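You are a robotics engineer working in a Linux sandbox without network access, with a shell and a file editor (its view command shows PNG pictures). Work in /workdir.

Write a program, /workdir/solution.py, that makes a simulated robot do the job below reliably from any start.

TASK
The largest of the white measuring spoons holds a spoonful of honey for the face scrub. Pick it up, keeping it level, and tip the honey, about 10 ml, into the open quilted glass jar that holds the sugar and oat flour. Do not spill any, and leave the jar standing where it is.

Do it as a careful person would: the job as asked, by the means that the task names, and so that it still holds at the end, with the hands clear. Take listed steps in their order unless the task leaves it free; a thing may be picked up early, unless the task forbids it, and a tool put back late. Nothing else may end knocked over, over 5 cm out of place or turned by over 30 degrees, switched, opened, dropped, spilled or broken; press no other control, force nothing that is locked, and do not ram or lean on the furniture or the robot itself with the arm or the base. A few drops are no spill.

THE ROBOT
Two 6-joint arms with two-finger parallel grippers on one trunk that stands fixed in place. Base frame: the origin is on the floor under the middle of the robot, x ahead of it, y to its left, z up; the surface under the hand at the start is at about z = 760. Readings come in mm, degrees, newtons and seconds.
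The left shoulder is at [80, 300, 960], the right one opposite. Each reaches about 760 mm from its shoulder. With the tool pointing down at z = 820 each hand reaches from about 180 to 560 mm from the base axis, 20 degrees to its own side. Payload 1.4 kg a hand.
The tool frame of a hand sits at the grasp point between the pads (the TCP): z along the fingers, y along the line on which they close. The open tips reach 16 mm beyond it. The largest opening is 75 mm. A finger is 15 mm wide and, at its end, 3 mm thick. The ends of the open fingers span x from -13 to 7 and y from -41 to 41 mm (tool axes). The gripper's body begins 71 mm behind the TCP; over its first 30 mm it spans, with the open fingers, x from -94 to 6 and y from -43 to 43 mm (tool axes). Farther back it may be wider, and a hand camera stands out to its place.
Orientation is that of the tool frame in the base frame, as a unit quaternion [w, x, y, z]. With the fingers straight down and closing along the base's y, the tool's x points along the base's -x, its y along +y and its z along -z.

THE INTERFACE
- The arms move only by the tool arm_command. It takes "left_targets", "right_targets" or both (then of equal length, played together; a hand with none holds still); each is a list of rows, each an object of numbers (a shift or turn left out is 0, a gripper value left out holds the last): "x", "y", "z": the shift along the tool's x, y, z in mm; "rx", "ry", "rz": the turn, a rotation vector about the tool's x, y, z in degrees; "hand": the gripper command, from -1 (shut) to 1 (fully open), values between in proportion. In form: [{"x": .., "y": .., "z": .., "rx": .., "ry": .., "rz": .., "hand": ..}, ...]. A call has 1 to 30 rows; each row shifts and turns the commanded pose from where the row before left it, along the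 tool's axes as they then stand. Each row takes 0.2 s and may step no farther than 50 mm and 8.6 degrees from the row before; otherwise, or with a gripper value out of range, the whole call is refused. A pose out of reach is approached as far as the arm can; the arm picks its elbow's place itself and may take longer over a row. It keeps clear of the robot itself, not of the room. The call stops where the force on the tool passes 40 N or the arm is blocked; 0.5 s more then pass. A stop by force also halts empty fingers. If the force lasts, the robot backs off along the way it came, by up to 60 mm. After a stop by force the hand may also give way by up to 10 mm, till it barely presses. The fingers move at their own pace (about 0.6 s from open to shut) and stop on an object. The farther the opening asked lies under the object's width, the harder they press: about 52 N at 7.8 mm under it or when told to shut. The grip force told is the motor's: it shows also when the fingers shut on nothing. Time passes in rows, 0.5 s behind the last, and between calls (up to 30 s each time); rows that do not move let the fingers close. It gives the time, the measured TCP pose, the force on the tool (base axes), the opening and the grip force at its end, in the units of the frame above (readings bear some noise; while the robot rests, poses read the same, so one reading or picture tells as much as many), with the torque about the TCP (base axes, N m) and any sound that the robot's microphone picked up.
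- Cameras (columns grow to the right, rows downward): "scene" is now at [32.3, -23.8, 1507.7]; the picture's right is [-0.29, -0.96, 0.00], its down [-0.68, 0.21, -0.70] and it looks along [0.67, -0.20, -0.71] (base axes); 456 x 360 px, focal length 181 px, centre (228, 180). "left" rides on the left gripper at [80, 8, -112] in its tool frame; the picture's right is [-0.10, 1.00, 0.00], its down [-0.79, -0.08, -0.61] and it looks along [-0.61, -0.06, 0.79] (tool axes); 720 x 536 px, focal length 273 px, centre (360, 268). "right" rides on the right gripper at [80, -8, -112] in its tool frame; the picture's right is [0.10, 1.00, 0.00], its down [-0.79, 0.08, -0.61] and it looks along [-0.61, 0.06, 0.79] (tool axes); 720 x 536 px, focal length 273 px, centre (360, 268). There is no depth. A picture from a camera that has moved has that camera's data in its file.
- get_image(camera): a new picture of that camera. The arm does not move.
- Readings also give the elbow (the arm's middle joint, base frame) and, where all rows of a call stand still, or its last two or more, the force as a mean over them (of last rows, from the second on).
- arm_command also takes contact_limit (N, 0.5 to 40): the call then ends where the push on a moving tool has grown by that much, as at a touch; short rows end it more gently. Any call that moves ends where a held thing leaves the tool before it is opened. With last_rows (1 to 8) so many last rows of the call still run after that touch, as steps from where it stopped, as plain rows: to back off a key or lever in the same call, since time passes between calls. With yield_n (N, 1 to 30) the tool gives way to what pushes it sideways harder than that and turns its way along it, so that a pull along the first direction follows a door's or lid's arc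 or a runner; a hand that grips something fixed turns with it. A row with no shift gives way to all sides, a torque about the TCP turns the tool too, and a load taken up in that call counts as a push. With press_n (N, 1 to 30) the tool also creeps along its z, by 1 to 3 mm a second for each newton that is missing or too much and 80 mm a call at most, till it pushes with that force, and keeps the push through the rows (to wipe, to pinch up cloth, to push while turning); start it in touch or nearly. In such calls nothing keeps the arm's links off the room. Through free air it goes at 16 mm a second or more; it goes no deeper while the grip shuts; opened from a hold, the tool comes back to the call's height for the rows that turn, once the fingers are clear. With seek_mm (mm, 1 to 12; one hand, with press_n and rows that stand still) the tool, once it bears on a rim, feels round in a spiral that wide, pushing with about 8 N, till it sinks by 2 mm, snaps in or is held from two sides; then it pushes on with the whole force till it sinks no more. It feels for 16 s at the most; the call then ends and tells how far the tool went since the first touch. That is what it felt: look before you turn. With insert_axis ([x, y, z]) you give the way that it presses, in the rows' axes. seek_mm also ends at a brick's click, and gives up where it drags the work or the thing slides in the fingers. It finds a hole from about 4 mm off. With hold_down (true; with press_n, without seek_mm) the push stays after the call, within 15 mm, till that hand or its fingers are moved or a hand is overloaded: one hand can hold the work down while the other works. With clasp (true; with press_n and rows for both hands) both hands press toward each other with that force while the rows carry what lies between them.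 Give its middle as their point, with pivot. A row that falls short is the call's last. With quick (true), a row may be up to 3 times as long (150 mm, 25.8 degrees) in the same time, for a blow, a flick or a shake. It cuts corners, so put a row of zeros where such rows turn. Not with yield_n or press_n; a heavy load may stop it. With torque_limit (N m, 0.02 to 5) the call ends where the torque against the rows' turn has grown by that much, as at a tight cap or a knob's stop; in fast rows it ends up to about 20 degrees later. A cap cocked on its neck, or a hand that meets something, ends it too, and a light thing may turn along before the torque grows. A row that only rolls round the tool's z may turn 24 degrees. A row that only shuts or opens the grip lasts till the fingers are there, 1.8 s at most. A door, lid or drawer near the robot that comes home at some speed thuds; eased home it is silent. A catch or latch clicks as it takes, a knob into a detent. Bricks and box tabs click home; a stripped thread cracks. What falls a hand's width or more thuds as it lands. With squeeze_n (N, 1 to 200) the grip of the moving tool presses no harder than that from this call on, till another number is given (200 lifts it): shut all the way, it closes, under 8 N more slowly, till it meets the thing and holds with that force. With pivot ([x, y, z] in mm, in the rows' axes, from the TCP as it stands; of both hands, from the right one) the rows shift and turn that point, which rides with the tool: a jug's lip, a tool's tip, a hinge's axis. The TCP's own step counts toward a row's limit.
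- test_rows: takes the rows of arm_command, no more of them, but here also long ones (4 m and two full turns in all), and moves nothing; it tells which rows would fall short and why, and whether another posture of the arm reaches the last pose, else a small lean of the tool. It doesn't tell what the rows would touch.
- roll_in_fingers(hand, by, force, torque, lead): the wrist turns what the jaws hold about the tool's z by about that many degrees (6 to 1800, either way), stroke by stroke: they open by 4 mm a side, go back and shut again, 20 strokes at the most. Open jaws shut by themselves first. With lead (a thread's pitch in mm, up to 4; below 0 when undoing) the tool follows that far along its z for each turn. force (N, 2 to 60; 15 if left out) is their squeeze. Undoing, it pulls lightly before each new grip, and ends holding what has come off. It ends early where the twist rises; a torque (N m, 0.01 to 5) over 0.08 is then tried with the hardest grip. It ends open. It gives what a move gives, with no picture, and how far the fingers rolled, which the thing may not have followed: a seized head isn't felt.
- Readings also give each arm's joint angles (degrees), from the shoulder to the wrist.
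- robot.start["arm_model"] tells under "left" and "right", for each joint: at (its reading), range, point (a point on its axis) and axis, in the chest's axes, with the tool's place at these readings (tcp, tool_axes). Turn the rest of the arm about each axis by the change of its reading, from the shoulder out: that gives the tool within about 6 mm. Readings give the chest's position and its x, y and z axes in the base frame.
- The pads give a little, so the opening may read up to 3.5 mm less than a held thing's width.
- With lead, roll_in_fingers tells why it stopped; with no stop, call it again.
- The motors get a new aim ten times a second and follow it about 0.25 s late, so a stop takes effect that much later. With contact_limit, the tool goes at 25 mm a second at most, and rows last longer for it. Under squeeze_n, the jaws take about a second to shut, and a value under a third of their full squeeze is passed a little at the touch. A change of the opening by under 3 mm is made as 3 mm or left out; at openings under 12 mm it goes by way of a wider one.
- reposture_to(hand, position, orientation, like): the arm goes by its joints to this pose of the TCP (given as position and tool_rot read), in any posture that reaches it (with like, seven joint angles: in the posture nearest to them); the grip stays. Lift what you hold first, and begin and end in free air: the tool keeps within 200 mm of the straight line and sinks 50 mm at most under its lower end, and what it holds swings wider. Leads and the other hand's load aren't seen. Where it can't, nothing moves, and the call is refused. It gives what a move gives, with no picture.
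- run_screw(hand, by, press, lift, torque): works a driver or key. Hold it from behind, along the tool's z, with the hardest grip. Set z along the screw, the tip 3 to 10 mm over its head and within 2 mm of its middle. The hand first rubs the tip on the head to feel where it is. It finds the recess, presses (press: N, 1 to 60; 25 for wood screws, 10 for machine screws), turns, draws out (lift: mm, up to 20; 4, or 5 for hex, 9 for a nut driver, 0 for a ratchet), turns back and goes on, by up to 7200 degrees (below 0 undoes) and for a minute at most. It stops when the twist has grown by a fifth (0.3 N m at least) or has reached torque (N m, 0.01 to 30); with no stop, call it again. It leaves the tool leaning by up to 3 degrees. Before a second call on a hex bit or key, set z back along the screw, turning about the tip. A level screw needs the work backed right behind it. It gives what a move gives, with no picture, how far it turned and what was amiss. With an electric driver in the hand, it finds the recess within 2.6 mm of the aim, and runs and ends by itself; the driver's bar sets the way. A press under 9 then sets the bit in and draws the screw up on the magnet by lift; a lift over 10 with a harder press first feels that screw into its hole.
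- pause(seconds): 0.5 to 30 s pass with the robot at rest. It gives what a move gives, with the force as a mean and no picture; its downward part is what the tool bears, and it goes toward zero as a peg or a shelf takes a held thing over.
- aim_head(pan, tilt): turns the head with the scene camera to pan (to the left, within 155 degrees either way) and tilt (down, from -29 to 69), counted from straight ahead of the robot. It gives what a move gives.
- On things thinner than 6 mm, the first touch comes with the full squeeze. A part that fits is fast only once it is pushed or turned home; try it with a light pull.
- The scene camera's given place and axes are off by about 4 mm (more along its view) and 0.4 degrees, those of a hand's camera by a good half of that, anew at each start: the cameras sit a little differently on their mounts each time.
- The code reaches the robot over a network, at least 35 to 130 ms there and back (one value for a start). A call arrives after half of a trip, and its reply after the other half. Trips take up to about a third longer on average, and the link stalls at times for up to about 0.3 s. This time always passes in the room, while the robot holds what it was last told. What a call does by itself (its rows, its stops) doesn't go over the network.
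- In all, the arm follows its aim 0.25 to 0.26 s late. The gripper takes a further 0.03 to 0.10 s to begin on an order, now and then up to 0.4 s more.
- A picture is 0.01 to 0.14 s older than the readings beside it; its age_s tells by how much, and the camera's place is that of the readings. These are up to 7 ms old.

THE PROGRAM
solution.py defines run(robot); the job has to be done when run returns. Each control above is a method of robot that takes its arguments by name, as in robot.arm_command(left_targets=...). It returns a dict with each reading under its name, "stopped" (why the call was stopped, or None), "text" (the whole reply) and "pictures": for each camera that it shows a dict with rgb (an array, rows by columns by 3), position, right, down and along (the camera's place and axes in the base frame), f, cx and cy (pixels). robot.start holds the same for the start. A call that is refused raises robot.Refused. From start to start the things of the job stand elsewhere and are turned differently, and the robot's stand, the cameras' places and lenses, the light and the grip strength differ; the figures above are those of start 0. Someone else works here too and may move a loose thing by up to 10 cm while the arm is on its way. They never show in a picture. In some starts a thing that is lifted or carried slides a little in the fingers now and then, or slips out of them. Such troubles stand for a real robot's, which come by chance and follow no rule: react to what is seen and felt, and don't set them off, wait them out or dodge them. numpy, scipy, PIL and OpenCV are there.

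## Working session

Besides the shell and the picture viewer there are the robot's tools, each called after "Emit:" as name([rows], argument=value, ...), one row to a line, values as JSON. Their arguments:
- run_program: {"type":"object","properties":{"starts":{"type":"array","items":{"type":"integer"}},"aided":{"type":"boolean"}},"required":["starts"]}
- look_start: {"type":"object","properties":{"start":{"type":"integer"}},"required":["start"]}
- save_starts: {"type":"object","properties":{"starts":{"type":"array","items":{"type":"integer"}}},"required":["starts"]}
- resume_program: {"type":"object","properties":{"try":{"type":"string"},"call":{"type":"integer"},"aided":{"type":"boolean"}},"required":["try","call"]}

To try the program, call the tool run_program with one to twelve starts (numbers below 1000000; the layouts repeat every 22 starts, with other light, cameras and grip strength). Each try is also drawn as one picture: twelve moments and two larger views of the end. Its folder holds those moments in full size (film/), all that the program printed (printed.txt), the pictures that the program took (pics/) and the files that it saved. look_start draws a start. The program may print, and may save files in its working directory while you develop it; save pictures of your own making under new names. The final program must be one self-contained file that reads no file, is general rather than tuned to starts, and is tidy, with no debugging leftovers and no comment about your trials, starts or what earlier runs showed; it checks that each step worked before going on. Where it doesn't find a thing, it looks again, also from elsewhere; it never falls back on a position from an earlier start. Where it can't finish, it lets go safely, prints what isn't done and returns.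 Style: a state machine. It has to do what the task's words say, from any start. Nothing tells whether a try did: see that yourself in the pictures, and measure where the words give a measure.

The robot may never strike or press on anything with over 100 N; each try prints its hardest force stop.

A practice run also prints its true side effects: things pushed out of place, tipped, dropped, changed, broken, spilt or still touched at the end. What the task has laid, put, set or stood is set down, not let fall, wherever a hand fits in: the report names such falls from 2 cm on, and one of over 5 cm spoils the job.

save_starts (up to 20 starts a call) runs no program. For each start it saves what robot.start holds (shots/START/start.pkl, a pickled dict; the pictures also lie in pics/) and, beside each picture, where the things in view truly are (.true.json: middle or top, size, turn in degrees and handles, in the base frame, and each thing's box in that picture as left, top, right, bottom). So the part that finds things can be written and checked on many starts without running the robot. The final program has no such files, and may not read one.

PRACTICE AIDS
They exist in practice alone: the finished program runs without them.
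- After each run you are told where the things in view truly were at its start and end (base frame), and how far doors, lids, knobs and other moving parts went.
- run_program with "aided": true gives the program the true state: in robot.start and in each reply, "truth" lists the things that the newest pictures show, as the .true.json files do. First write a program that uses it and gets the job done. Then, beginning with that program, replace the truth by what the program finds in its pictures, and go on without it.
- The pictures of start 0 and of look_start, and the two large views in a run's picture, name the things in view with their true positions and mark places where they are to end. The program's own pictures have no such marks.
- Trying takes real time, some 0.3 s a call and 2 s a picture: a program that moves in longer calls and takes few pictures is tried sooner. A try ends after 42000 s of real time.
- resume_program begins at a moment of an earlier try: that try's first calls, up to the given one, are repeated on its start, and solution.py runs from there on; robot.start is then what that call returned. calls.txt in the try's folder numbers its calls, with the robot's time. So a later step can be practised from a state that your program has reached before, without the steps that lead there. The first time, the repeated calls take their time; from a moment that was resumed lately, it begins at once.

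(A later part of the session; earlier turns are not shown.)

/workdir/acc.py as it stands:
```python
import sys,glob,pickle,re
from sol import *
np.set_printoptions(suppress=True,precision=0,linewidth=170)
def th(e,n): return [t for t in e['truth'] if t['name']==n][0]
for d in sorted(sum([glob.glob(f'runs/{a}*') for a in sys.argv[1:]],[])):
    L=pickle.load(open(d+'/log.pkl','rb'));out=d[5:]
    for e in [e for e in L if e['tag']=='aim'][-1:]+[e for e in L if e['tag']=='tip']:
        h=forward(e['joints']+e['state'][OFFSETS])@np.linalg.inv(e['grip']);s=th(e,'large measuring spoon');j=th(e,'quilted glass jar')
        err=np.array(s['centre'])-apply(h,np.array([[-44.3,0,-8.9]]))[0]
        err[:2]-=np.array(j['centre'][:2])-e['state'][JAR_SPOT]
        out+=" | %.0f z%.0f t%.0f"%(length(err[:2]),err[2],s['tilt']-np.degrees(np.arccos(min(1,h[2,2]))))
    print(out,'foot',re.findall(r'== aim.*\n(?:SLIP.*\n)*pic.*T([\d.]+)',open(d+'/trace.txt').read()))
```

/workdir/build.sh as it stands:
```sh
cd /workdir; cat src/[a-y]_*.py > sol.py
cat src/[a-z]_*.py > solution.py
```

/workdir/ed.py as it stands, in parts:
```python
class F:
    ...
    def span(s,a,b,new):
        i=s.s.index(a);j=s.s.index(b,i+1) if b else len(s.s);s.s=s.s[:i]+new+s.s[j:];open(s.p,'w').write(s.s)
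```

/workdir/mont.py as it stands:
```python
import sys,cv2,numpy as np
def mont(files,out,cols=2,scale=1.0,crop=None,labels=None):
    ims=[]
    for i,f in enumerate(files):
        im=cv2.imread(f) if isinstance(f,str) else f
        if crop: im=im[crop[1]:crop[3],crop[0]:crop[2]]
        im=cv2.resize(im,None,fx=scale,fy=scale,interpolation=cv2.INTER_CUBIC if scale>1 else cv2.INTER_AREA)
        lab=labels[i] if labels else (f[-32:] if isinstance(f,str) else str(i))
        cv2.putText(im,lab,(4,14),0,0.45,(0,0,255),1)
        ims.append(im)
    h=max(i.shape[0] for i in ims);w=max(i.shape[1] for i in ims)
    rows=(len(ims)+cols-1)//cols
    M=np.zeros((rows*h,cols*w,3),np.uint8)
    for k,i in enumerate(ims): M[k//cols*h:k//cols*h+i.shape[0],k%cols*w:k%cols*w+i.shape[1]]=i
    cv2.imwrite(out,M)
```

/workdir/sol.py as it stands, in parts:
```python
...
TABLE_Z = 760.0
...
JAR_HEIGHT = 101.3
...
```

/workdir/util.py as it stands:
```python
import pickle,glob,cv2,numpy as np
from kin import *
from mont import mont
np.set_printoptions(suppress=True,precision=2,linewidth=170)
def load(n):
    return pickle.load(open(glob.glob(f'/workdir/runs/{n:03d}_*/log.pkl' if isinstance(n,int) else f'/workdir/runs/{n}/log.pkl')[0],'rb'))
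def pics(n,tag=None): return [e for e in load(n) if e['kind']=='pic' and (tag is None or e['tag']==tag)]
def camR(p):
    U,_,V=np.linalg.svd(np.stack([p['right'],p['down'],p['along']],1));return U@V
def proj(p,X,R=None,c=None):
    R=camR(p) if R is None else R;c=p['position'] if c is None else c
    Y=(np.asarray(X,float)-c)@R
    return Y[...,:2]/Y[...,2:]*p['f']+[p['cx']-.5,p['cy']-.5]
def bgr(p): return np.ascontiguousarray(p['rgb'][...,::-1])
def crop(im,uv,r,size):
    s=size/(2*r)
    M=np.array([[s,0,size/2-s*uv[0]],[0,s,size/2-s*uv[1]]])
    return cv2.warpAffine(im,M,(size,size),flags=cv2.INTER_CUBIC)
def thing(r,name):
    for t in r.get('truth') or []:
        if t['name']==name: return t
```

View /workdir/runs/022_start55004/film.png

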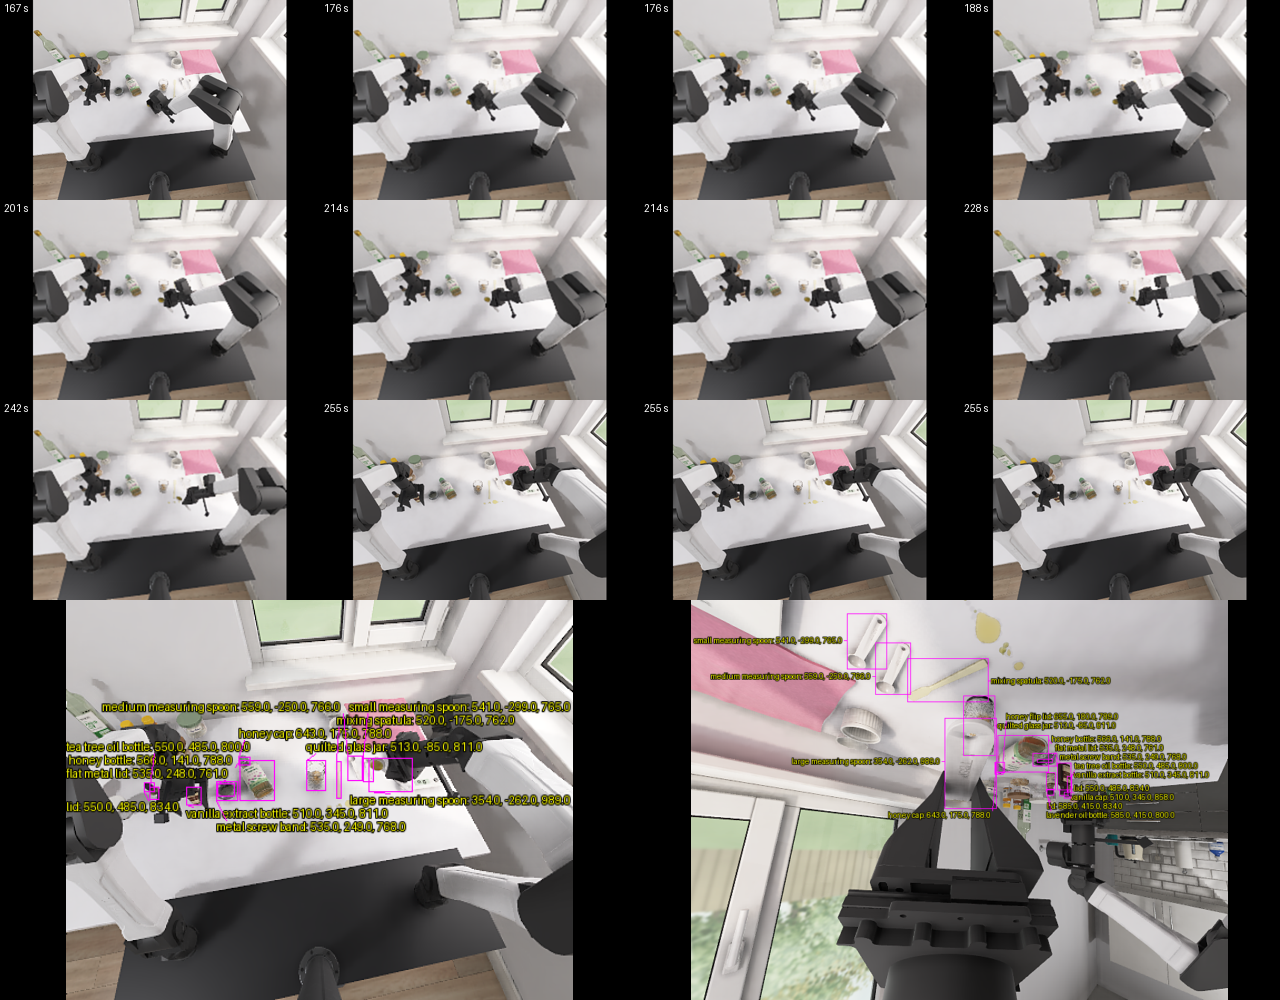

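```bash
cd /workdir && python3 - <<'E'
import json,cv2,numpy as np
from util import *
p=json.load(open('runs/022_start55004/pics/145_right.json'));print({k:v for k,v in p.items()})
im=cv2.imread('runs/022_start55004/pics/145_right.png')
for k in ('position','right','down','along'): p[k]=np.array(p[k])
for a,(x,y) in zip((9,13,18,22,27,33),((357,-4),(353,-44),(359,-81),(358,-121),(358,-160),(357,-200))):
    c=np.array([x,y,760.])+44.3*np.array([np.cos(.68),np.sin(.68),0])+22*np.array([np.sin(.68),-np.cos(.68),0])
    uv=proj(p,c);cv2.drawMarker(im,tuple(uv.astype(int).tolist()),(0,0,255),0,4,1);cv2.putText(im,str(a),(int(uv[0])+22,int(uv[1])-8),0,0.3,(0,0,255))
cv2.imwrite('v/a.png',cv2.resize(im[:200,320:560],None,fx=4,fy=4,interpolation=cv2.INTER_CUBIC))
E
```

```text
{'position': [247.8, -358.4, 1027.0], 'right': [-0.6678, 0.7402, -0.0782], 'down': [0.0563, 0.1549, 0.9863], 'along': [0.7422, 0.6542, -0.1451], 'f': 272.7, 'cx': 360.0, 'cy': 268.0, 'age_s': 0.039}
```

View /workdir/v/a.png

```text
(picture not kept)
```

```bash
cd /workdir && sh build.sh && grep -c "DEV" solution.py
```

```text
1
```

Emit:
run_program(starts=[55011,55012,55013,55014,55015,55016,55017,55018,55019,55020,55021], aided=true)

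```text
start 55011: the program ran to its end; ended at 190 s after 81 calls; force stops 0; side effects: none; picture: runs/023_start55011/film.png
truly, at the start (base frame, mm): large measuring spoon middle [657.0, -156.0, 769.0], turned -87.0 degrees; quilted glass jar middle [561.0, -49.0, 811.0], turned -90.0 degrees; vanilla cap middle [510.0, 245.0, 858.0], turned -78.0 degrees; vanilla extract bottle middle [510.0, 245.0, 811.0], turned -78.0 degrees; mixing spatula middle [520.0, -275.0, 762.0], turned -12.0 degrees; tea tree oil bottle middle [550.0, 385.0, 800.0], turned -105.0 degrees; lavender oil bottle middle [585.0, 315.0, 800.0], turned -80.0 degrees; medium measuring spoon middle [559.0, -350.0, 766.0], turned 7.0 degrees; metal screw band middle [535.0, 149.0, 768.0], turned -60.0 degrees; flat metal lid middle [535.0, 148.0, 761.0], turned -76.0 degrees; gift jar lid middle [505.0, 500.0, 811.0], turned -90.0 degrees; small gift jar middle [505.0, 500.0, 788.0], turned -90.0 degrees; honey bottle middle [566.0, 41.0, 788.0], turned -66.0 degrees; kitchen scale middle [525.0, -575.0, 769.0], turned -90.0 degrees; brown sugar tub lid middle [735.0, 335.0, 832.0], turned -76.0 degrees; honey cap middle [643.0, 75.0, 788.0], turned -66.0 degrees
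truly, at the end (base frame, mm): large measuring spoon middle [604.0, -184.0, 769.0], turned -39.0 degrees; quilted glass jar middle [561.0, -49.0, 811.0], turned -90.0 degrees; vanilla cap middle [510.0, 245.0, 858.0], turned -78.0 degrees; vanilla extract bottle middle [510.0, 245.0, 811.0], turned -78.0 degrees; lid middle [550.0, 385.0, 834.0], turned -105.0 degrees; lid middle [585.0, 315.0, 834.0], turned -80.0 degrees; tea tree oil bottle middle [550.0, 385.0, 800.0], turned -105.0 degrees; lavender oil bottle middle [585.0, 315.0, 800.0], turned -80.0 degrees; metal screw band middle [535.0, 149.0, 768.0], turned -60.0 degrees; gift jar lid middle [505.0, 500.0, 811.0], turned -90.0 degrees; flat metal lid middle [535.0, 148.0, 761.0], turned -76.0 degrees; small gift jar middle [505.0, 500.0, 788.0], turned -90.0 degrees; honey bottle middle [566.0, 41.0, 788.0], turned -66.0 degrees; mixing spatula middle [520.0, -275.0, 762.0], turned -12.0 degrees; medium measuring spoon middle [559.0, -350.0, 766.0], turned 7.0 degrees; honey cap middle [643.0, 75.0, 788.0], turned -66.0 degrees
truly, parts that move: honey flip lid turns from 0 (shut) to 165 (open) degrees: 0 at the start, 0 to 0 on the way, 0 at the end
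TILT turn_handle 64.2 10 gap 0.0
Done: the honey is in the jar.
search survey choose turn_handle relocate choose pick lift sight_jar aim tip put_down inspect

start 55012: the program ran to its end; ended at 262 s after 108 calls; force stops 0; side effects: none; picture: runs/023_start55012/film.png
truly, at the start (base frame, mm): large measuring spoon middle [643.0, -74.0, 769.0], turned 154.0 degrees; quilted glass jar middle [523.0, 8.0, 811.0], turned -9.0 degrees; vanilla cap middle [510.0, 345.0, 858.0], turned -78.0 degrees; vanilla extract bottle middle [510.0, 345.0, 811.0], turned -78.0 degrees; metal screw band middle [535.0, 249.0, 768.0], turned -60.0 degrees; small measuring spoon middle [541.0, -299.0, 765.0], turned -2.0 degrees; flat metal lid middle [535.0, 248.0, 761.0], turned -76.0 degrees; medium measuring spoon middle [559.0, -250.0, 766.0], turned 7.0 degrees; mixing spatula middle [520.0, -175.0, 762.0], turned -12.0 degrees; honey bottle middle [566.0, 141.0, 788.0], turned -66.0 degrees; kitchen scale middle [525.0, -475.0, 769.0], turned -90.0 degrees; lid middle [550.0, 485.0, 834.0], turned -105.0 degrees; kitchen scale tare button middle [439.0, -530.0, 779.0], slid to -0.0 (shut 0.0, open 2.0); tea tree oil bottle middle [550.0, 485.0, 800.0], turned -105.0 degrees; honey cap middle [643.0, 175.0, 788.0], turned -66.0 degrees; honey flip lid middle [655.0, 180.0, 789.0], turned to 0.0 degrees (shut 0.0, open 165.0)
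truly, at the end (base frame, mm): large measuring spoon middle [343.0, -78.0, 769.0], turned 31.0 degrees; quilted glass jar middle [523.0, 8.0, 811.0], turned -9.0 degrees; vanilla cap middle [510.0, 345.0, 858.0], turned -78.0 degrees; vanilla extract bottle middle [510.0, 345.0, 811.0], turned -78.0 degrees; metal screw band middle [535.0, 249.0, 768.0], turned -60.0 degrees; flat metal lid middle [535.0, 248.0, 761.0], turned -76.0 degrees; honey bottle middle [566.0, 141.0, 788.0], turned -66.0 degrees; lid middle [550.0, 485.0, 834.0], turned -105.0 degrees; tea tree oil bottle middle [550.0, 485.0, 800.0], turned -105.0 degrees; honey cap middle [643.0, 175.0, 788.0], turned -66.0 degrees; honey flip lid middle [655.0, 180.0, 789.0], turned to 0.0 degrees (shut 0.0, open 165.0); mixing spatula middle [518.0, -177.0, 762.0], turned -16.0 degrees; gift jar lid middle [505.0, 600.0, 811.0], turned -90.0 degrees; small gift jar middle [505.0, 600.0, 788.0], turned -90.0 degrees; brown sugar tub lid middle [735.0, 435.0, 832.0], turned -76.0 degrees; medium measuring spoon middle [559.0, -250.0, 766.0], turned 7.0 degrees
truly, parts that move: kitchen scale tare button slides from 0 (shut) to 2 (open) mm: -0 at the start, -0 to -0 on the way, -0 at the end; honey flip lid turns from 0 (shut) to 165 (open) degrees: 0 at the start, 0 to 0 on the way, 0 at the end
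MOVED fetch 97.4 mixing spatula [520.0, -175.0, 762.0] [518.0, -177.0, 762.0]
Done: the honey is in the jar.
search survey choose turn_handle relocate choose fetch relocate choose pick lift sight_jar aim tip put_down inspect

start 55013: the program ran to its end; ended at 216 s after 84 calls; force stops 0; side effects: none; picture: runs/023_start55013/film.png
truly, at the start (base frame, mm): large measuring spoon middle [689.0, -164.0, 769.0], turned -174.0 degrees; quilted glass jar middle [561.0, 1.0, 811.0], turned -90.0 degrees; vanilla cap middle [510.0, 295.0, 858.0], turned -78.0 degrees; vanilla extract bottle middle [510.0, 295.0, 811.0], turned -78.0 degrees; mixing spatula middle [520.0, -225.0, 762.0], turned -12.0 degrees; small measuring spoon middle [541.0, -349.0, 765.0], turned -2.0 degrees; medium measuring spoon middle [559.0, -300.0, 766.0], turned 7.0 degrees; lid middle [585.0, 365.0, 834.0], turned -80.0 degrees; metal screw band middle [535.0, 199.0, 768.0], turned -60.0 degrees; flat metal lid middle [535.0, 198.0, 761.0], turned -76.0 degrees; lavender oil bottle middle [585.0, 365.0, 800.0], turned -80.0 degrees; tea tree oil bottle middle [550.0, 435.0, 800.0], turned -105.0 degrees; gift jar lid middle [505.0, 550.0, 811.0], turned -90.0 degrees; kitchen scale middle [525.0, -525.0, 769.0], turned -90.0 degrees; honey bottle middle [566.0, 91.0, 788.0], turned -66.0 degrees; small gift jar middle [505.0, 550.0, 788.0], turned -90.0 degrees
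truly, at the end (base frame, mm): large measuring spoon middle [322.0, -245.0, 769.0], turned -69.0 degrees; quilted glass jar middle [561.0, 1.0, 811.0], turned -90.0 degrees; vanilla cap middle [510.0, 295.0, 858.0], turned -78.0 degrees; vanilla extract bottle middle [510.0, 295.0, 811.0], turned -78.0 degrees; lid middle [585.0, 365.0, 834.0], turned -80.0 degrees; metal screw band middle [535.0, 199.0, 768.0], turned -60.0 degrees; flat metal lid middle [535.0, 198.0, 761.0], turned -76.0 degrees; lavender oil bottle middle [585.0, 365.0, 800.0], turned -80.0 degrees; tea tree oil bottle middle [550.0, 435.0, 800.0], turned -105.0 degrees; gift jar lid middle [505.0, 550.0, 811.0], turned -90.0 degrees; honey bottle middle [566.0, 91.0, 788.0], turned -66.0 degrees; small gift jar middle [505.0, 550.0, 788.0], turned -90.0 degrees; mixing spatula middle [520.0, -225.0, 762.0], turned -12.0 degrees; honey cap middle [643.0, 125.0, 788.0], turned -66.0 degrees; honey flip lid middle [655.0, 130.0, 789.0], turned to 0.0 degrees (shut 0.0, open 165.0); medium measuring spoon middle [559.0, -300.0, 766.0], turned 7.0 degrees
truly, parts that move: honey flip lid turns from 0 (shut) to 165 (open) degrees: 0 at the start, 0 to 0 on the way, 0 at the end
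Done: the honey is in the jar.
search survey choose fetch relocate choose pick lift sight_jar aim tip put_down inspect

start 55014: the program ran to its end; ended at 201 s after 83 calls; force stops 0; side effects: none; picture: runs/023_start55014/film.png
truly, at the start (base frame, mm): large measuring spoon middle [508.0, -116.0, 769.0], turned 18.0 degrees; quilted glass jar middle [511.0, 1.0, 811.0], turned -90.0 degrees; vanilla cap middle [460.0, 295.0, 858.0], turned -78.0 degrees; vanilla extract bottle middle [460.0, 295.0, 811.0], turned -78.0 degrees; small measuring spoon middle [491.0, -349.0, 765.0], turned -2.0 degrees; mixing spatula middle [470.0, -225.0, 762.0], turned -12.0 degrees; lid middle [535.0, 365.0, 834.0], turned -80.0 degrees; medium measuring spoon middle [509.0, -300.0, 766.0], turned 7.0 degrees; lid middle [500.0, 435.0, 834.0], turned -105.0 degrees; lavender oil bottle middle [535.0, 365.0, 800.0], turned -80.0 degrees; metal screw band middle [485.0, 199.0, 768.0], turned -60.0 degrees; flat metal lid middle [485.0, 198.0, 761.0], turned -76.0 degrees; tea tree oil bottle middle [500.0, 435.0, 800.0], turned -105.0 degrees; kitchen scale middle [475.0, -525.0, 769.0], turned -90.0 degrees; honey bottle middle [516.0, 91.0, 788.0], turned -66.0 degrees; gift jar lid middle [455.0, 550.0, 811.0], turned -90.0 degrees
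truly, at the end (base frame, mm): large measuring spoon middle [495.0, -121.0, 769.0], turned 17.0 degrees; quilted glass jar middle [511.0, 1.0, 811.0], turned -90.0 degrees; vanilla cap middle [460.0, 295.0, 858.0], turned -78.0 degrees; vanilla extract bottle middle [460.0, 295.0, 811.0], turned -78.0 degrees; lid middle [535.0, 365.0, 834.0], turned -80.0 degrees; lid middle [500.0, 435.0, 834.0], turned -105.0 degrees; lavender oil bottle middle [535.0, 365.0, 800.0], turned -80.0 degrees; metal screw band middle [485.0, 199.0, 768.0], turned -60.0 degrees; flat metal lid middle [485.0, 198.0, 761.0], turned -76.0 degrees; tea tree oil bottle middle [500.0, 435.0, 800.0], turned -105.0 degrees; mixing spatula middle [470.0, -225.0, 762.0], turned -12.0 degrees; honey bottle middle [516.0, 91.0, 788.0], turned -66.0 degrees; gift jar lid middle [455.0, 550.0, 811.0], turned -90.0 degrees; small gift jar middle [455.0, 550.0, 788.0], turned -90.0 degrees; medium measuring spoon middle [509.0, -300.0, 766.0], turned 7.0 degrees; honey cap middle [593.0, 125.0, 788.0], turned -66.0 degrees
truly, parts that move: honey flip lid turns from 0 (shut) to 165 (open) degrees: 0 at the start, 0 to 0 on the way, 0 at the end
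SLIP? lift 66.6 [-9.1  0.2  0.1  0.4] [-23.1  -5.8 -38.2  -0.3]
TEXT lift 66.6 ['stopped in row 7 (right hand): the held thing left the tool; the commanded pose is now the measured one']
Trouble in lift: stopped in row 7 (right hand): the held thing left the tool; the commanded pose is now the measured one
Done: the honey is in the jar.
search survey choose pick lift recover relocate choose pick lift sight_jar aim tip put_down inspect

start 55015: the program ran to its end; ended at 146 s after 61 calls; force stops 0; side effects: none; picture: runs/023_start55015/film.png
truly, at the start (base frame, mm): large measuring spoon middle [695.0, -164.0, 769.0], turned 29.0 degrees; quilted glass jar middle [501.0, -41.0, 811.0], turned 43.0 degrees; vanilla cap middle [510.0, 295.0, 858.0], turned -78.0 degrees; vanilla extract bottle middle [510.0, 295.0, 811.0], turned -78.0 degrees; mixing spatula middle [520.0, -225.0, 762.0], turned -12.0 degrees; small measuring spoon middle [541.0, -349.0, 765.0], turned -2.0 degrees; medium measuring spoon middle [559.0, -300.0, 766.0], turned 7.0 degrees; metal screw band middle [535.0, 199.0, 768.0], turned -60.0 degrees; flat metal lid middle [535.0, 198.0, 761.0], turned -76.0 degrees; lavender oil bottle middle [585.0, 365.0, 800.0], turned -80.0 degrees; kitchen scale middle [525.0, -525.0, 769.0], turned -90.0 degrees; gift jar lid middle [505.0, 550.0, 811.0], turned -90.0 degrees; honey bottle middle [566.0, 91.0, 788.0], turned -66.0 degrees; small gift jar middle [505.0, 550.0, 788.0], turned -90.0 degrees; kitchen scale tare button middle [439.0, -580.0, 779.0], slid to -0.0 (shut 0.0, open 2.0); honey cap middle [643.0, 125.0, 788.0], turned -66.0 degrees
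truly, at the end (base frame, mm): large measuring spoon middle [699.0, -165.0, 769.0], turned 29.0 degrees; quilted glass jar middle [501.0, -41.0, 811.0], turned 43.0 degrees; vanilla cap middle [510.0, 295.0, 858.0], turned -78.0 degrees; vanilla extract bottle middle [510.0, 295.0, 811.0], turned -78.0 degrees; metal screw band middle [535.0, 199.0, 768.0], turned -60.0 degrees; flat metal lid middle [535.0, 198.0, 761.0], turned -76.0 degrees; lavender oil bottle middle [585.0, 365.0, 800.0], turned -80.0 degrees; mixing spatula middle [520.0, -225.0, 762.0], turned -12.0 degrees; honey bottle middle [566.0, 91.0, 788.0], turned -66.0 degrees; gift jar lid middle [505.0, 550.0, 811.0], turned -90.0 degrees; medium measuring spoon middle [559.0, -300.0, 766.0], turned 7.0 degrees; small gift jar middle [505.0, 550.0, 788.0], turned -90.0 degrees; honey cap middle [643.0, 125.0, 788.0], turned -66.0 degrees; honey flip lid middle [655.0, 130.0, 789.0], turned to 0.0 degrees (shut 0.0, open 165.0); brown sugar tub lid middle [735.0, 385.0, 832.0], turned -76.0 degrees; brown sugar tub middle [735.0, 385.0, 798.0], turned -76.0 degrees
truly, parts that move: kitchen scale tare button slides from 0 (shut) to 2 (open) mm: -0 at the start, -0 to -0 on the way, -0 at the end; honey flip lid turns from 0 (shut) to 165 (open) degrees: 0 at the start, 0 to 0 on the way, 0 at the end
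Done: the honey is in the jar.
search survey choose pick lift sight_jar aim tip put_down inspect

start 55016: the program ran to its end; ended at 219 s after 90 calls; force stops 0; side effects: none; picture: runs/023_start55016/film.png
truly, at the start (base frame, mm): large measuring spoon middle [745.0, -114.0, 769.0], turned -163.0 degrees; quilted glass jar middle [569.0, -41.0, 811.0], turned 22.0 degrees; vanilla extract bottle middle [560.0, 345.0, 811.0], turned -78.0 degrees; metal screw band middle [585.0, 249.0, 768.0], turned -60.0 degrees; small measuring spoon middle [591.0, -299.0, 765.0], turned -2.0 degrees; flat metal lid middle [585.0, 248.0, 761.0], turned -76.0 degrees; mixing spatula middle [570.0, -175.0, 762.0], turned -12.0 degrees; medium measuring spoon middle [609.0, -250.0, 766.0], turned 7.0 degrees; kitchen scale tare button middle [489.0, -530.0, 779.0], slid to -0.0 (shut 0.0, open 2.0); kitchen scale middle [575.0, -475.0, 769.0], turned -90.0 degrees; lid middle [600.0, 485.0, 834.0], turned -105.0 degrees; honey bottle middle [616.0, 141.0, 788.0], turned -66.0 degrees; tea tree oil bottle middle [600.0, 485.0, 800.0], turned -105.0 degrees; honey cap middle [693.0, 175.0, 788.0], turned -66.0 degrees; gift jar lid middle [555.0, 600.0, 811.0], turned -90.0 degrees; honey flip lid middle [705.0, 180.0, 789.0], turned to 0.0 degrees (shut 0.0, open 165.0)
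truly, at the end (base frame, mm): large measuring spoon middle [410.0, -281.0, 769.0], turned 78.0 degrees; quilted glass jar middle [569.0, -41.0, 811.0], turned 22.0 degrees; vanilla extract bottle middle [560.0, 345.0, 811.0], turned -78.0 degrees; metal screw band middle [585.0, 249.0, 768.0], turned -60.0 degrees; flat metal lid middle [585.0, 248.0, 761.0], turned -76.0 degrees; mixing spatula middle [570.0, -175.0, 762.0], turned -12.0 degrees; medium measuring spoon middle [609.0, -250.0, 766.0], turned 7.0 degrees; lid middle [600.0, 485.0, 834.0], turned -105.0 degrees; small measuring spoon middle [591.0, -299.0, 765.0], turned -2.0 degrees; honey bottle middle [616.0, 141.0, 788.0], turned -66.0 degrees; tea tree oil bottle middle [600.0, 485.0, 800.0], turned -105.0 degrees; honey cap middle [693.0, 175.0, 788.0], turned -66.0 degrees; gift jar lid middle [555.0, 600.0, 811.0], turned -90.0 degrees; honey flip lid middle [705.0, 180.0, 789.0], turned to 0.0 degrees (shut 0.0, open 165.0); small gift jar middle [555.0, 600.0, 788.0], turned -90.0 degrees; kitchen scale middle [575.0, -475.0, 769.0], turned -90.0 degrees
truly, parts that move: kitchen scale tare button slides from 0 (shut) to 2 (open) mm: -0 at the start, -0 to -0 on the way, -0 at the end; honey flip lid turns from 0 (shut) to 165 (open) degrees: 0 at the start, 0 to 0 on the way, 0 at the end
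Done: the honey is in the jar.
search survey choose fetch relocate choose pick lift sight_jar aim tip put_down inspect

start 55017: the program ran to its end; ended at 136 s after 52 calls; force stops 0; side effects: none; picture: runs/023_start55017/film.png
truly, at the start (base frame, mm): large measuring spoon middle [618.0, -96.0, 769.0], turned 19.0 degrees; quilted glass jar middle [454.0, -40.0, 811.0], turned -168.0 degrees; vanilla cap middle [510.0, 295.0, 858.0], turned -78.0 degrees; vanilla extract bottle middle [510.0, 295.0, 811.0], turned -78.0 degrees; mixing spatula middle [520.0, -225.0, 762.0], turned -12.0 degrees; small measuring spoon middle [541.0, -349.0, 765.0], turned -2.0 degrees; medium measuring spoon middle [559.0, -300.0, 766.0], turned 7.0 degrees; lid middle [585.0, 365.0, 834.0], turned -80.0 degrees; metal screw band middle [535.0, 199.0, 768.0], turned -60.0 degrees; flat metal lid middle [535.0, 198.0, 761.0], turned -76.0 degrees; lavender oil bottle middle [585.0, 365.0, 800.0], turned -80.0 degrees; kitchen scale middle [525.0, -525.0, 769.0], turned -90.0 degrees; gift jar lid middle [505.0, 550.0, 811.0], turned -90.0 degrees; honey bottle middle [566.0, 91.0, 788.0], turned -66.0 degrees; small gift jar middle [505.0, 550.0, 788.0], turned -90.0 degrees; kitchen scale tare button middle [439.0, -580.0, 779.0], slid to -0.0 (shut 0.0, open 2.0)
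truly, at the end (base frame, mm): large measuring spoon middle [618.0, -98.0, 769.0], turned 19.0 degrees; quilted glass jar middle [454.0, -40.0, 811.0], turned -168.0 degrees; vanilla cap middle [510.0, 295.0, 858.0], turned -78.0 degrees; vanilla extract bottle middle [510.0, 295.0, 811.0], turned -78.0 degrees; lid middle [585.0, 365.0, 834.0], turned -80.0 degrees; metal screw band middle [535.0, 199.0, 768.0], turned -60.0 degrees; flat metal lid middle [535.0, 198.0, 761.0], turned -76.0 degrees; lavender oil bottle middle [585.0, 365.0, 800.0], turned -80.0 degrees; honey bottle middle [566.0, 91.0, 788.0], turned -66.0 degrees; mixing spatula middle [520.0, -225.0, 762.0], turned -12.0 degrees; gift jar lid middle [505.0, 550.0, 811.0], turned -90.0 degrees; small gift jar middle [505.0, 550.0, 788.0], turned -90.0 degrees; honey cap middle [643.0, 125.0, 788.0], turned -66.0 degrees; honey flip lid middle [655.0, 130.0, 789.0], turned to 0.0 degrees (shut 0.0, open 165.0); medium measuring spoon middle [559.0, -300.0, 766.0], turned 7.0 degrees; brown sugar tub lid middle [735.0, 385.0, 832.0], turned -76.0 degrees
truly, parts that move: kitchen scale tare button slides from 0 (shut) to 2 (open) mm: -0 at the start, -0 to -0 on the way, -0 at the end; honey flip lid turns from 0 (shut) to 165 (open) degrees: 0 at the start, 0 to 0 on the way, 0 at the end
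Done: the honey is in the jar.
search survey choose pick lift sight_jar aim tip put_down inspect

start 55018: the program ran to its end; ended at 140 s after 56 calls; force stops 0; side effects: none; picture: runs/023_start55018/film.png
truly, at the start (base frame, mm): large measuring spoon middle [637.0, -134.0, 769.0], turned 12.0 degrees; quilted glass jar middle [432.0, -49.0, 811.0], turned 131.0 degrees; vanilla cap middle [510.0, 295.0, 858.0], turned -78.0 degrees; vanilla extract bottle middle [510.0, 295.0, 811.0], turned -78.0 degrees; mixing spatula middle [520.0, -225.0, 762.0], turned -12.0 degrees; small measuring spoon middle [541.0, -349.0, 765.0], turned -2.0 degrees; medium measuring spoon middle [559.0, -300.0, 766.0], turned 7.0 degrees; lid middle [585.0, 365.0, 834.0], turned -80.0 degrees; metal screw band middle [535.0, 199.0, 768.0], turned -60.0 degrees; flat metal lid middle [535.0, 198.0, 761.0], turned -76.0 degrees; lavender oil bottle middle [585.0, 365.0, 800.0], turned -80.0 degrees; gift jar lid middle [505.0, 550.0, 811.0], turned -90.0 degrees; kitchen scale middle [525.0, -525.0, 769.0], turned -90.0 degrees; honey bottle middle [566.0, 91.0, 788.0], turned -66.0 degrees; small gift jar middle [505.0, 550.0, 788.0], turned -90.0 degrees; kitchen scale tare button middle [439.0, -580.0, 779.0], slid to -0.0 (shut 0.0, open 2.0)
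truly, at the end (base frame, mm): large measuring spoon middle [635.0, -135.0, 769.0], turned 12.0 degrees; quilted glass jar middle [432.0, -49.0, 811.0], turned 131.0 degrees; vanilla cap middle [510.0, 295.0, 858.0], turned -78.0 degrees; vanilla extract bottle middle [510.0, 295.0, 811.0], turned -78.0 degrees; lid middle [585.0, 365.0, 834.0], turned -80.0 degrees; metal screw band middle [535.0, 199.0, 768.0], turned -60.0 degrees; flat metal lid middle [535.0, 198.0, 761.0], turned -76.0 degrees; lavender oil bottle middle [585.0, 365.0, 800.0], turned -80.0 degrees; mixing spatula middle [520.0, -225.0, 762.0], turned -12.0 degrees; honey bottle middle [566.0, 91.0, 788.0], turned -66.0 degrees; gift jar lid middle [505.0, 550.0, 811.0], turned -90.0 degrees; small gift jar middle [505.0, 550.0, 788.0], turned -90.0 degrees; honey cap middle [643.0, 125.0, 788.0], turned -66.0 degrees; medium measuring spoon middle [559.0, -300.0, 766.0], turned 7.0 degrees; honey flip lid middle [655.0, 130.0, 789.0], turned to 0.0 degrees (shut 0.0, open 165.0); brown sugar tub lid middle [735.0, 385.0, 832.0], turned -76.0 degrees
truly, parts that move: kitchen scale tare button slides from 0 (shut) to 2 (open) mm: -0 at the start, -0 to -0 on the way, -0 at the end; honey flip lid turns from 0 (shut) to 165 (open) degrees: 0 at the start, 0 to 0 on the way, 0 at the end
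Done: the honey is in the jar.
search survey choose pick lift sight_jar aim tip put_down inspect

start 55019: the program ran to its end; ended at 163 s after 63 calls; force stops 0; side effects: none; picture: runs/023_start55019/film.png
truly, at the start (base frame, mm): large measuring spoon middle [518.0, -147.0, 769.0], turned -3.0 degrees; quilted glass jar middle [561.0, -49.0, 811.0], turned -90.0 degrees; vanilla cap middle [510.0, 245.0, 858.0], turned -78.0 degrees; vanilla extract bottle middle [510.0, 245.0, 811.0], turned -78.0 degrees; mixing spatula middle [520.0, -275.0, 762.0], turned -12.0 degrees; lid middle [550.0, 385.0, 834.0], turned -105.0 degrees; tea tree oil bottle middle [550.0, 385.0, 800.0], turned -105.0 degrees; lavender oil bottle middle [585.0, 315.0, 800.0], turned -80.0 degrees; medium measuring spoon middle [559.0, -350.0, 766.0], turned 7.0 degrees; gift jar lid middle [505.0, 500.0, 811.0], turned -90.0 degrees; metal screw band middle [535.0, 149.0, 768.0], turned -60.0 degrees; flat metal lid middle [535.0, 148.0, 761.0], turned -76.0 degrees; small gift jar middle [505.0, 500.0, 788.0], turned -90.0 degrees; kitchen scale middle [525.0, -575.0, 769.0], turned -90.0 degrees; honey bottle middle [566.0, 41.0, 788.0], turned -66.0 degrees; eucalyptus oil bottle middle [465.0, 625.0, 800.0], turned -70.0 degrees
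truly, at the end (base frame, mm): large measuring spoon middle [515.0, -146.0, 769.0], turned -2.0 degrees; quilted glass jar middle [561.0, -49.0, 811.0], turned -90.0 degrees; vanilla cap middle [510.0, 245.0, 858.0], turned -78.0 degrees; vanilla extract bottle middle [510.0, 245.0, 811.0], turned -78.0 degrees; lid middle [550.0, 385.0, 834.0], turned -105.0 degrees; tea tree oil bottle middle [550.0, 385.0, 800.0], turned -105.0 degrees; lavender oil bottle middle [585.0, 315.0, 800.0], turned -80.0 degrees; gift jar lid middle [505.0, 500.0, 811.0], turned -90.0 degrees; metal screw band middle [535.0, 149.0, 768.0], turned -60.0 degrees; flat metal lid middle [535.0, 148.0, 761.0], turned -76.0 degrees; mixing spatula middle [520.0, -275.0, 762.0], turned -12.0 degrees; small gift jar middle [505.0, 500.0, 788.0], turned -90.0 degrees; honey bottle middle [566.0, 41.0, 788.0], turned -66.0 degrees; medium measuring spoon middle [559.0, -350.0, 766.0], turned 7.0 degrees; small measuring spoon middle [541.0, -399.0, 765.0], turned -2.0 degrees; honey cap middle [643.0, 75.0, 788.0], turned -66.0 degrees
truly, parts that move: honey flip lid turns from 0 (shut) to 165 (open) degrees: 0 at the start, 0 to 0 on the way, 0 at the end
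Done: the honey is in the jar.
search survey choose pick lift sight_jar aim tip put_down inspect

start 55020: the program ran to its end; ended at 213 s after 85 calls; force stops 0; side effects: none; picture: runs/023_start55020/film.png
truly, at the start (base frame, mm): large measuring spoon middle [657.0, -65.0, 769.0], turned -122.0 degrees; quilted glass jar middle [438.0, -21.0, 811.0], turned -54.0 degrees; vanilla cap middle [460.0, 345.0, 858.0], turned -78.0 degrees; vanilla extract bottle middle [460.0, 345.0, 811.0], turned -78.0 degrees; small measuring spoon middle [491.0, -299.0, 765.0], turned -2.0 degrees; metal screw band middle [485.0, 249.0, 768.0], turned -60.0 degrees; flat metal lid middle [485.0, 248.0, 761.0], turned -76.0 degrees; medium measuring spoon middle [509.0, -250.0, 766.0], turned 7.0 degrees; mixing spatula middle [470.0, -175.0, 762.0], turned -12.0 degrees; lid middle [500.0, 485.0, 834.0], turned -105.0 degrees; honey bottle middle [516.0, 141.0, 788.0], turned -66.0 degrees; kitchen scale middle [475.0, -475.0, 769.0], turned -90.0 degrees; tea tree oil bottle middle [500.0, 485.0, 800.0], turned -105.0 degrees; kitchen scale tare button middle [389.0, -530.0, 779.0], slid to -0.0 (shut 0.0, open 2.0); honey cap middle [593.0, 175.0, 788.0], turned -66.0 degrees; honey flip lid middle [605.0, 180.0, 789.0], turned to 0.0 degrees (shut 0.0, open 165.0)
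truly, at the end (base frame, mm): large measuring spoon middle [303.0, -216.0, 769.0], turned -62.0 degrees; quilted glass jar middle [438.0, -21.0, 811.0], turned -54.0 degrees; vanilla cap middle [460.0, 345.0, 858.0], turned -78.0 degrees; vanilla extract bottle middle [460.0, 345.0, 811.0], turned -78.0 degrees; metal screw band middle [485.0, 249.0, 768.0], turned -60.0 degrees; flat metal lid middle [485.0, 248.0, 761.0], turned -76.0 degrees; lavender oil bottle middle [535.0, 415.0, 800.0], turned -80.0 degrees; lid middle [500.0, 485.0, 834.0], turned -105.0 degrees; honey bottle middle [516.0, 141.0, 788.0], turned -66.0 degrees; tea tree oil bottle middle [500.0, 485.0, 800.0], turned -105.0 degrees; mixing spatula middle [470.0, -175.0, 762.0], turned -12.0 degrees; honey cap middle [593.0, 175.0, 788.0], turned -66.0 degrees; honey flip lid middle [605.0, 180.0, 789.0], turned to 0.0 degrees (shut 0.0, open 165.0); medium measuring spoon middle [509.0, -250.0, 766.0], turned 7.0 degrees; small measuring spoon middle [491.0, -299.0, 765.0], turned -2.0 degrees; gift jar lid middle [455.0, 600.0, 811.0], turned -90.0 degrees
truly, parts that move: kitchen scale tare button slides from 0 (shut) to 2 (open) mm: -0 at the start, -0 to -0 on the way, -0 at the end; honey flip lid turns from 0 (shut) to 165 (open) degrees: 0 at the start, 0 to 0 on the way, 0 at the end
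Done: the honey is in the jar.
search survey choose fetch relocate choose pick lift sight_jar aim tip put_down inspect

start 55021: the program ran to its end; ended at 154 s after 58 calls; force stops 0; side effects: none; picture: runs/023_start55021/film.png
truly, at the start (base frame, mm): large measuring spoon middle [469.0, -110.0, 769.0], turned -41.0 degrees; quilted glass jar middle [511.0, 1.0, 811.0], turned -90.0 degrees; vanilla cap middle [460.0, 295.0, 858.0], turned -78.0 degrees; vanilla extract bottle middle [460.0, 295.0, 811.0], turned -78.0 degrees; small measuring spoon middle [491.0, -349.0, 765.0], turned -2.0 degrees; lid middle [535.0, 365.0, 834.0], turned -80.0 degrees; mixing spatula middle [470.0, -225.0, 762.0], turned -12.0 degrees; medium measuring spoon middle [509.0, -300.0, 766.0], turned 7.0 degrees; lid middle [500.0, 435.0, 834.0], turned -105.0 degrees; metal screw band middle [485.0, 199.0, 768.0], turned -60.0 degrees; lavender oil bottle middle [535.0, 365.0, 800.0], turned -80.0 degrees; flat metal lid middle [485.0, 198.0, 761.0], turned -76.0 degrees; tea tree oil bottle middle [500.0, 435.0, 800.0], turned -105.0 degrees; honey bottle middle [516.0, 91.0, 788.0], turned -66.0 degrees; kitchen scale middle [475.0, -525.0, 769.0], turned -90.0 degrees; gift jar lid middle [455.0, 550.0, 811.0], turned -90.0 degrees
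truly, at the end (base frame, mm): large measuring spoon middle [471.0, -110.0, 769.0], turned -41.0 degrees; quilted glass jar middle [511.0, 1.0, 811.0], turned -90.0 degrees; vanilla cap middle [460.0, 295.0, 858.0], turned -78.0 degrees; vanilla extract bottle middle [460.0, 295.0, 811.0], turned -78.0 degrees; lid middle [535.0, 365.0, 834.0], turned -80.0 degrees; lid middle [500.0, 435.0, 834.0], turned -105.0 degrees; metal screw band middle [485.0, 199.0, 768.0], turned -60.0 degrees; lavender oil bottle middle [535.0, 365.0, 800.0], turned -80.0 degrees; flat metal lid middle [485.0, 198.0, 761.0], turned -76.0 degrees; tea tree oil bottle middle [500.0, 435.0, 800.0], turned -105.0 degrees; mixing spatula middle [470.0, -225.0, 762.0], turned -12.0 degrees; honey bottle middle [516.0, 91.0, 788.0], turned -66.0 degrees; gift jar lid middle [455.0, 550.0, 811.0], turned -90.0 degrees; small gift jar middle [455.0, 550.0, 788.0], turned -90.0 degrees; honey cap middle [593.0, 125.0, 788.0], turned -66.0 degrees; medium measuring spoon middle [509.0, -300.0, 766.0], turned 7.0 degrees
truly, parts that move: honey flip lid turns from 0 (shut) to 165 (open) degrees: 0 at the start, 0 to 0 on the way, 0 at the end
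Done: the honey is in the jar.
search survey choose pick lift sight_jar aim tip put_down inspect
```

```bash
cd /workdir && sed -n '/== choose/,/== pick/p' runs/023_start55012/trace.txt | cut -c1-200 | head -26; python3 acc.py 023; python3 - <<'E'
from util import *
P=pics('023_start55012')
I=[i for i,e in enumerate(P) if e['tag'] in('relocate','fetch')][:6]
mont([bgr(P[i]['pic']) for i in I],'v/a.png',3,0.8,labels=[f"{i} {P[i]['tag']}" for i in I])
E
```

```text
== choose 31.3 None (np.int64(72), np.int64(-45))
== turn_handle 31.3
pic 4 40.1 tcp [653.5 -72.6 910.7] gap 0.0 bel [642.9 -76.6 768.9] 154 0 true ([643.0, -74.0, 769.0], 154.0, 0) J0.16
pic 5 43.0 tcp [660.3 -71.7 849.8] gap 0.0 bel [642.9 -76.6 768.9] 154 0 true ([643.0, -74.0, 769.0], 154.0, 0) T0.74 (3.0) J0.12
pic 6 46.0 tcp [665.5 -70.5 803.2] gap 0.0 bel [643.5 -78.8 768.9] 154 0 true ([643.0, -74.0, 769.0], 154.0, 0) T0.62 (1.4) J0.04
pic 7 54.3 tcp [673.  -69.4 779.7] gap 0.0 bel [644.1 -79.1 768.9] 154 0 true ([643.0, -74.0, 769.0], 154.0, 0) T0.57 (1.4) J0.00
== relocate 63.5
pic 8 71.0 tcp [ 519.4 -109.   980.5] gap 75.0 bel [ 601.8 -116.7  768.9] 109 0 true ([599.0, -118.0, 769.0], 113.0, 0) (0.2) S0.93 (0.5) J0.62 (1.1)
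pic 9 74.6 tcp [503.7 -72.  984.9] gap 75.0 bel [ 599.2 -121.9  768.9] 112 0 true ([599.0, -118.0, 769.0], 113.0, 0) (0.3) S0.91 (0.8) J0.68 (0.4)
== choose 74.6 (array([380. , -55. , 777.8]), 37, 25, 'grip', -45)
== fetch 74.6
pic 10 82.8 tcp [578.6 -87.6 903.6] gap 66.0 bel [ 599.4 -122.2  768.9] 112 0 true ([599.0, -118.0, 769.0], 113.0, 0) T0.57 (2.5) J0.44 (1.8)
pic 11 85.7 tcp [579.3 -88.1 849.5] gap 66.0 bel [ 600.  -123.   768.9] 112 0 true ([599.0, -118.0, 769.0], 113.0, 0) T0.68 (2.1) J0.14
pic 12 88.5 tcp [578.8 -89.3 808.3] gap 66.0 bel [ 600.4 -123.5  768.9] 112 0 true ([599.0, -118.0, 769.0], 113.0, 0) T0.56 (2.4) J0.08
pic 13 94.2 tcp [581.2 -88.8 779.9] gap 66.0 bel [ 600.2 -123.5  768.9] 112 0 true ([599.0, -118.0, 769.0], 113.0, 0) T0.56 (1.2) J0.00
MOVED mixing spatula
== relocate 118.0
pic 14 127.6 tcp [397.2 -70.9 984.9] gap 75.0 bel [344.7 -81.8 768.9] 37 0 true ([342.0, -77.0, 769.0], 31.0, 0) (0.2) S0.97 (0.2) J0.68 (3.7)
pic 15 138.5 tcp [406.3 -89.6 982.2] gap 75.0 bel [342.9 -80.  768.9] 30 0 true ([342.0, -77.0, 769.0], 31.0, 0) (0.5) S0.97 (0.8) J0.72 (3.0)
== choose 138.5
== pick 138.5
023_start55011 | 2 z-1 t-0 | 1 z1 t-1 | 1 z0 t0 | 2 z0 t-1 | 4 z-1 t0 foot ['0.76']
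023_start55012 | 3 z-1 t1 | 3 z-1 t-1 | 2 z-3 t-1 | 1 z-5 t-1 | 1 z-1 t1 foot ['0.95']
023_start55013 | 3 z1 t1 | 1 z0 t1 | 1 z-1 t1 | 1 z-2 t1 | 3 z-0 t1 foot ['0.95']
023_start55014 | 1 z-1 t2 | 1 z-1 t1 | 1 z-2 t1 | 0 z-3 t1 | 1 z-2 t2 foot ['0.98']
023_start55015 | 1 z-4 t3 | 4 z-4 t1 | 3 z-2 t2 | 3 z1 t2 | 3 z2 t2 foot ['0.98']
023_start55016 | 3 z-2 t1 | 2 z-3 t0 | 1 z-4 t-1 | 4 z-4 t-1 | 5 z-2 t-0 foot ['0.98']
023_start55017 | 2 z-1 t-0 | 1 z-1 t0 | 1 z-2 t0 | 1 z-3 t-1 | 1 z-2 t0 foot ['0.97']
023_start55018 | 2 z2 t1 | 3 z3 t0 | 4 z1 t-0 | 3 z-1 t1 | 4 z-1 t-0 foot ['0.95']
023_start55019 | 2 z-1 t1 | 1 z-1 t-1 | 2 z-3 t-0 | 1 z-2 t1 | 2 z-2 t1 foot ['0.97']
023_start55020 | 1 z-5 t3 | 3 z-2 t0 | 2 z-1 t0 | 2 z0 t0 | 3 z1 t-0 foot ['0.95']
023_start55021 | 1 z1 t1 | 0 z1 t1 | 1 z-1 t1 | 1 z-5 t1 | 2 z-3 t1 foot ['0.96']
```

View /workdir/v/a.png

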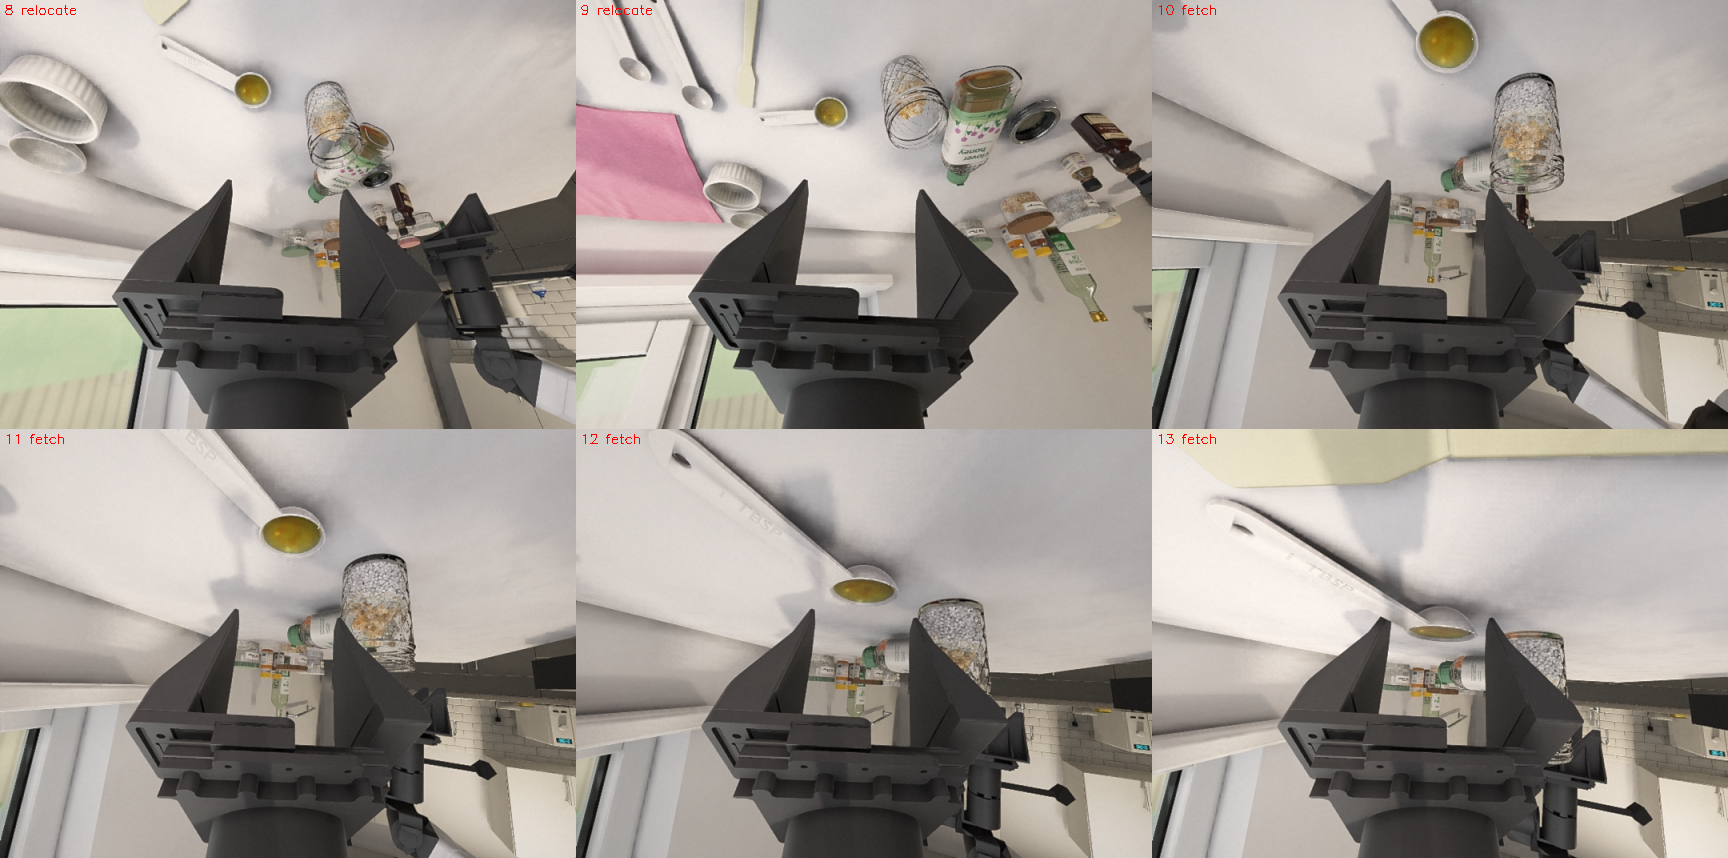

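```bash
cd /workdir && cp -r src src_bak2 && python3 - <<'E'
from ed import F
f=F('e')
f.span('SAFE_Z = TABLE_Z','CAMERA = np.array','''SAFE_Z = TABLE_Z + JAR_HEIGHT + 30      # the hand travels above this
HOVER = 130.0                           # the height from which it comes down to the table
LEFT_HAND_Y = 215.0                     # the resting left hand is to the left of this
TRUNK_X, TRUNK_Z = 185.0, 910.0         # the trunk is behind and below these
SHOULDER_RADIUS = 95.0                  # the room that the arm's own shoulder takes
''')
E
cat ed.py; sed -n 1,16p src/e_plan.py
```

```text
class F:
    def __init__(s,n):
        import glob;s.p=glob.glob(f'/workdir/src/{n}_*.py')[0];s.s=open(s.p).read()
    def rep(s,a,b):
        assert s.s.count(a)==1,(s.s.count(a),a);s.s=s.s.replace(a,b);open(s.p,'w').write(s.s)
    def span(s,a,b,new):
        i=s.s.index(a);j=s.s.index(b,i+1) if b else len(s.s);s.s=s.s[:i]+new+s.s[j:];open(s.p,'w').write(s.s)
# --------------------------------------------------------------------------
# Free room
# --------------------------------------------------------------------------
SAFE_Z = TABLE_Z + JAR_HEIGHT + 30      # the hand travels above this
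HOVER = 130.0                           # the height from which it comes down to the table
LEFT_HAND_Y = 215.0                     # the resting left hand is to the left of this
TRUNK_X, TRUNK_Z = 185.0, 910.0         # the trunk is behind and below these
SHOULDER_RADIUS = 95.0                  # the room that the arm's own shoulder takes
CAMERA = np.array([80.0, -8.0, -112.0])
SPOON_BODY = np.vstack([circle(0, BOWL_RADIUS, 12), circle(-BOWL_HEIGHT * Z, 12, 4),
                        HANDLE_EDGE[::2]])
JAR_BODY = np.vstack([circle(height * Z, JAR_RADIUS + 2, 16) for height in (0, JAR_HEIGHT)])


def hand_body(gap):
    """Points all over the hand and its camera, in the tool's frame."""
```

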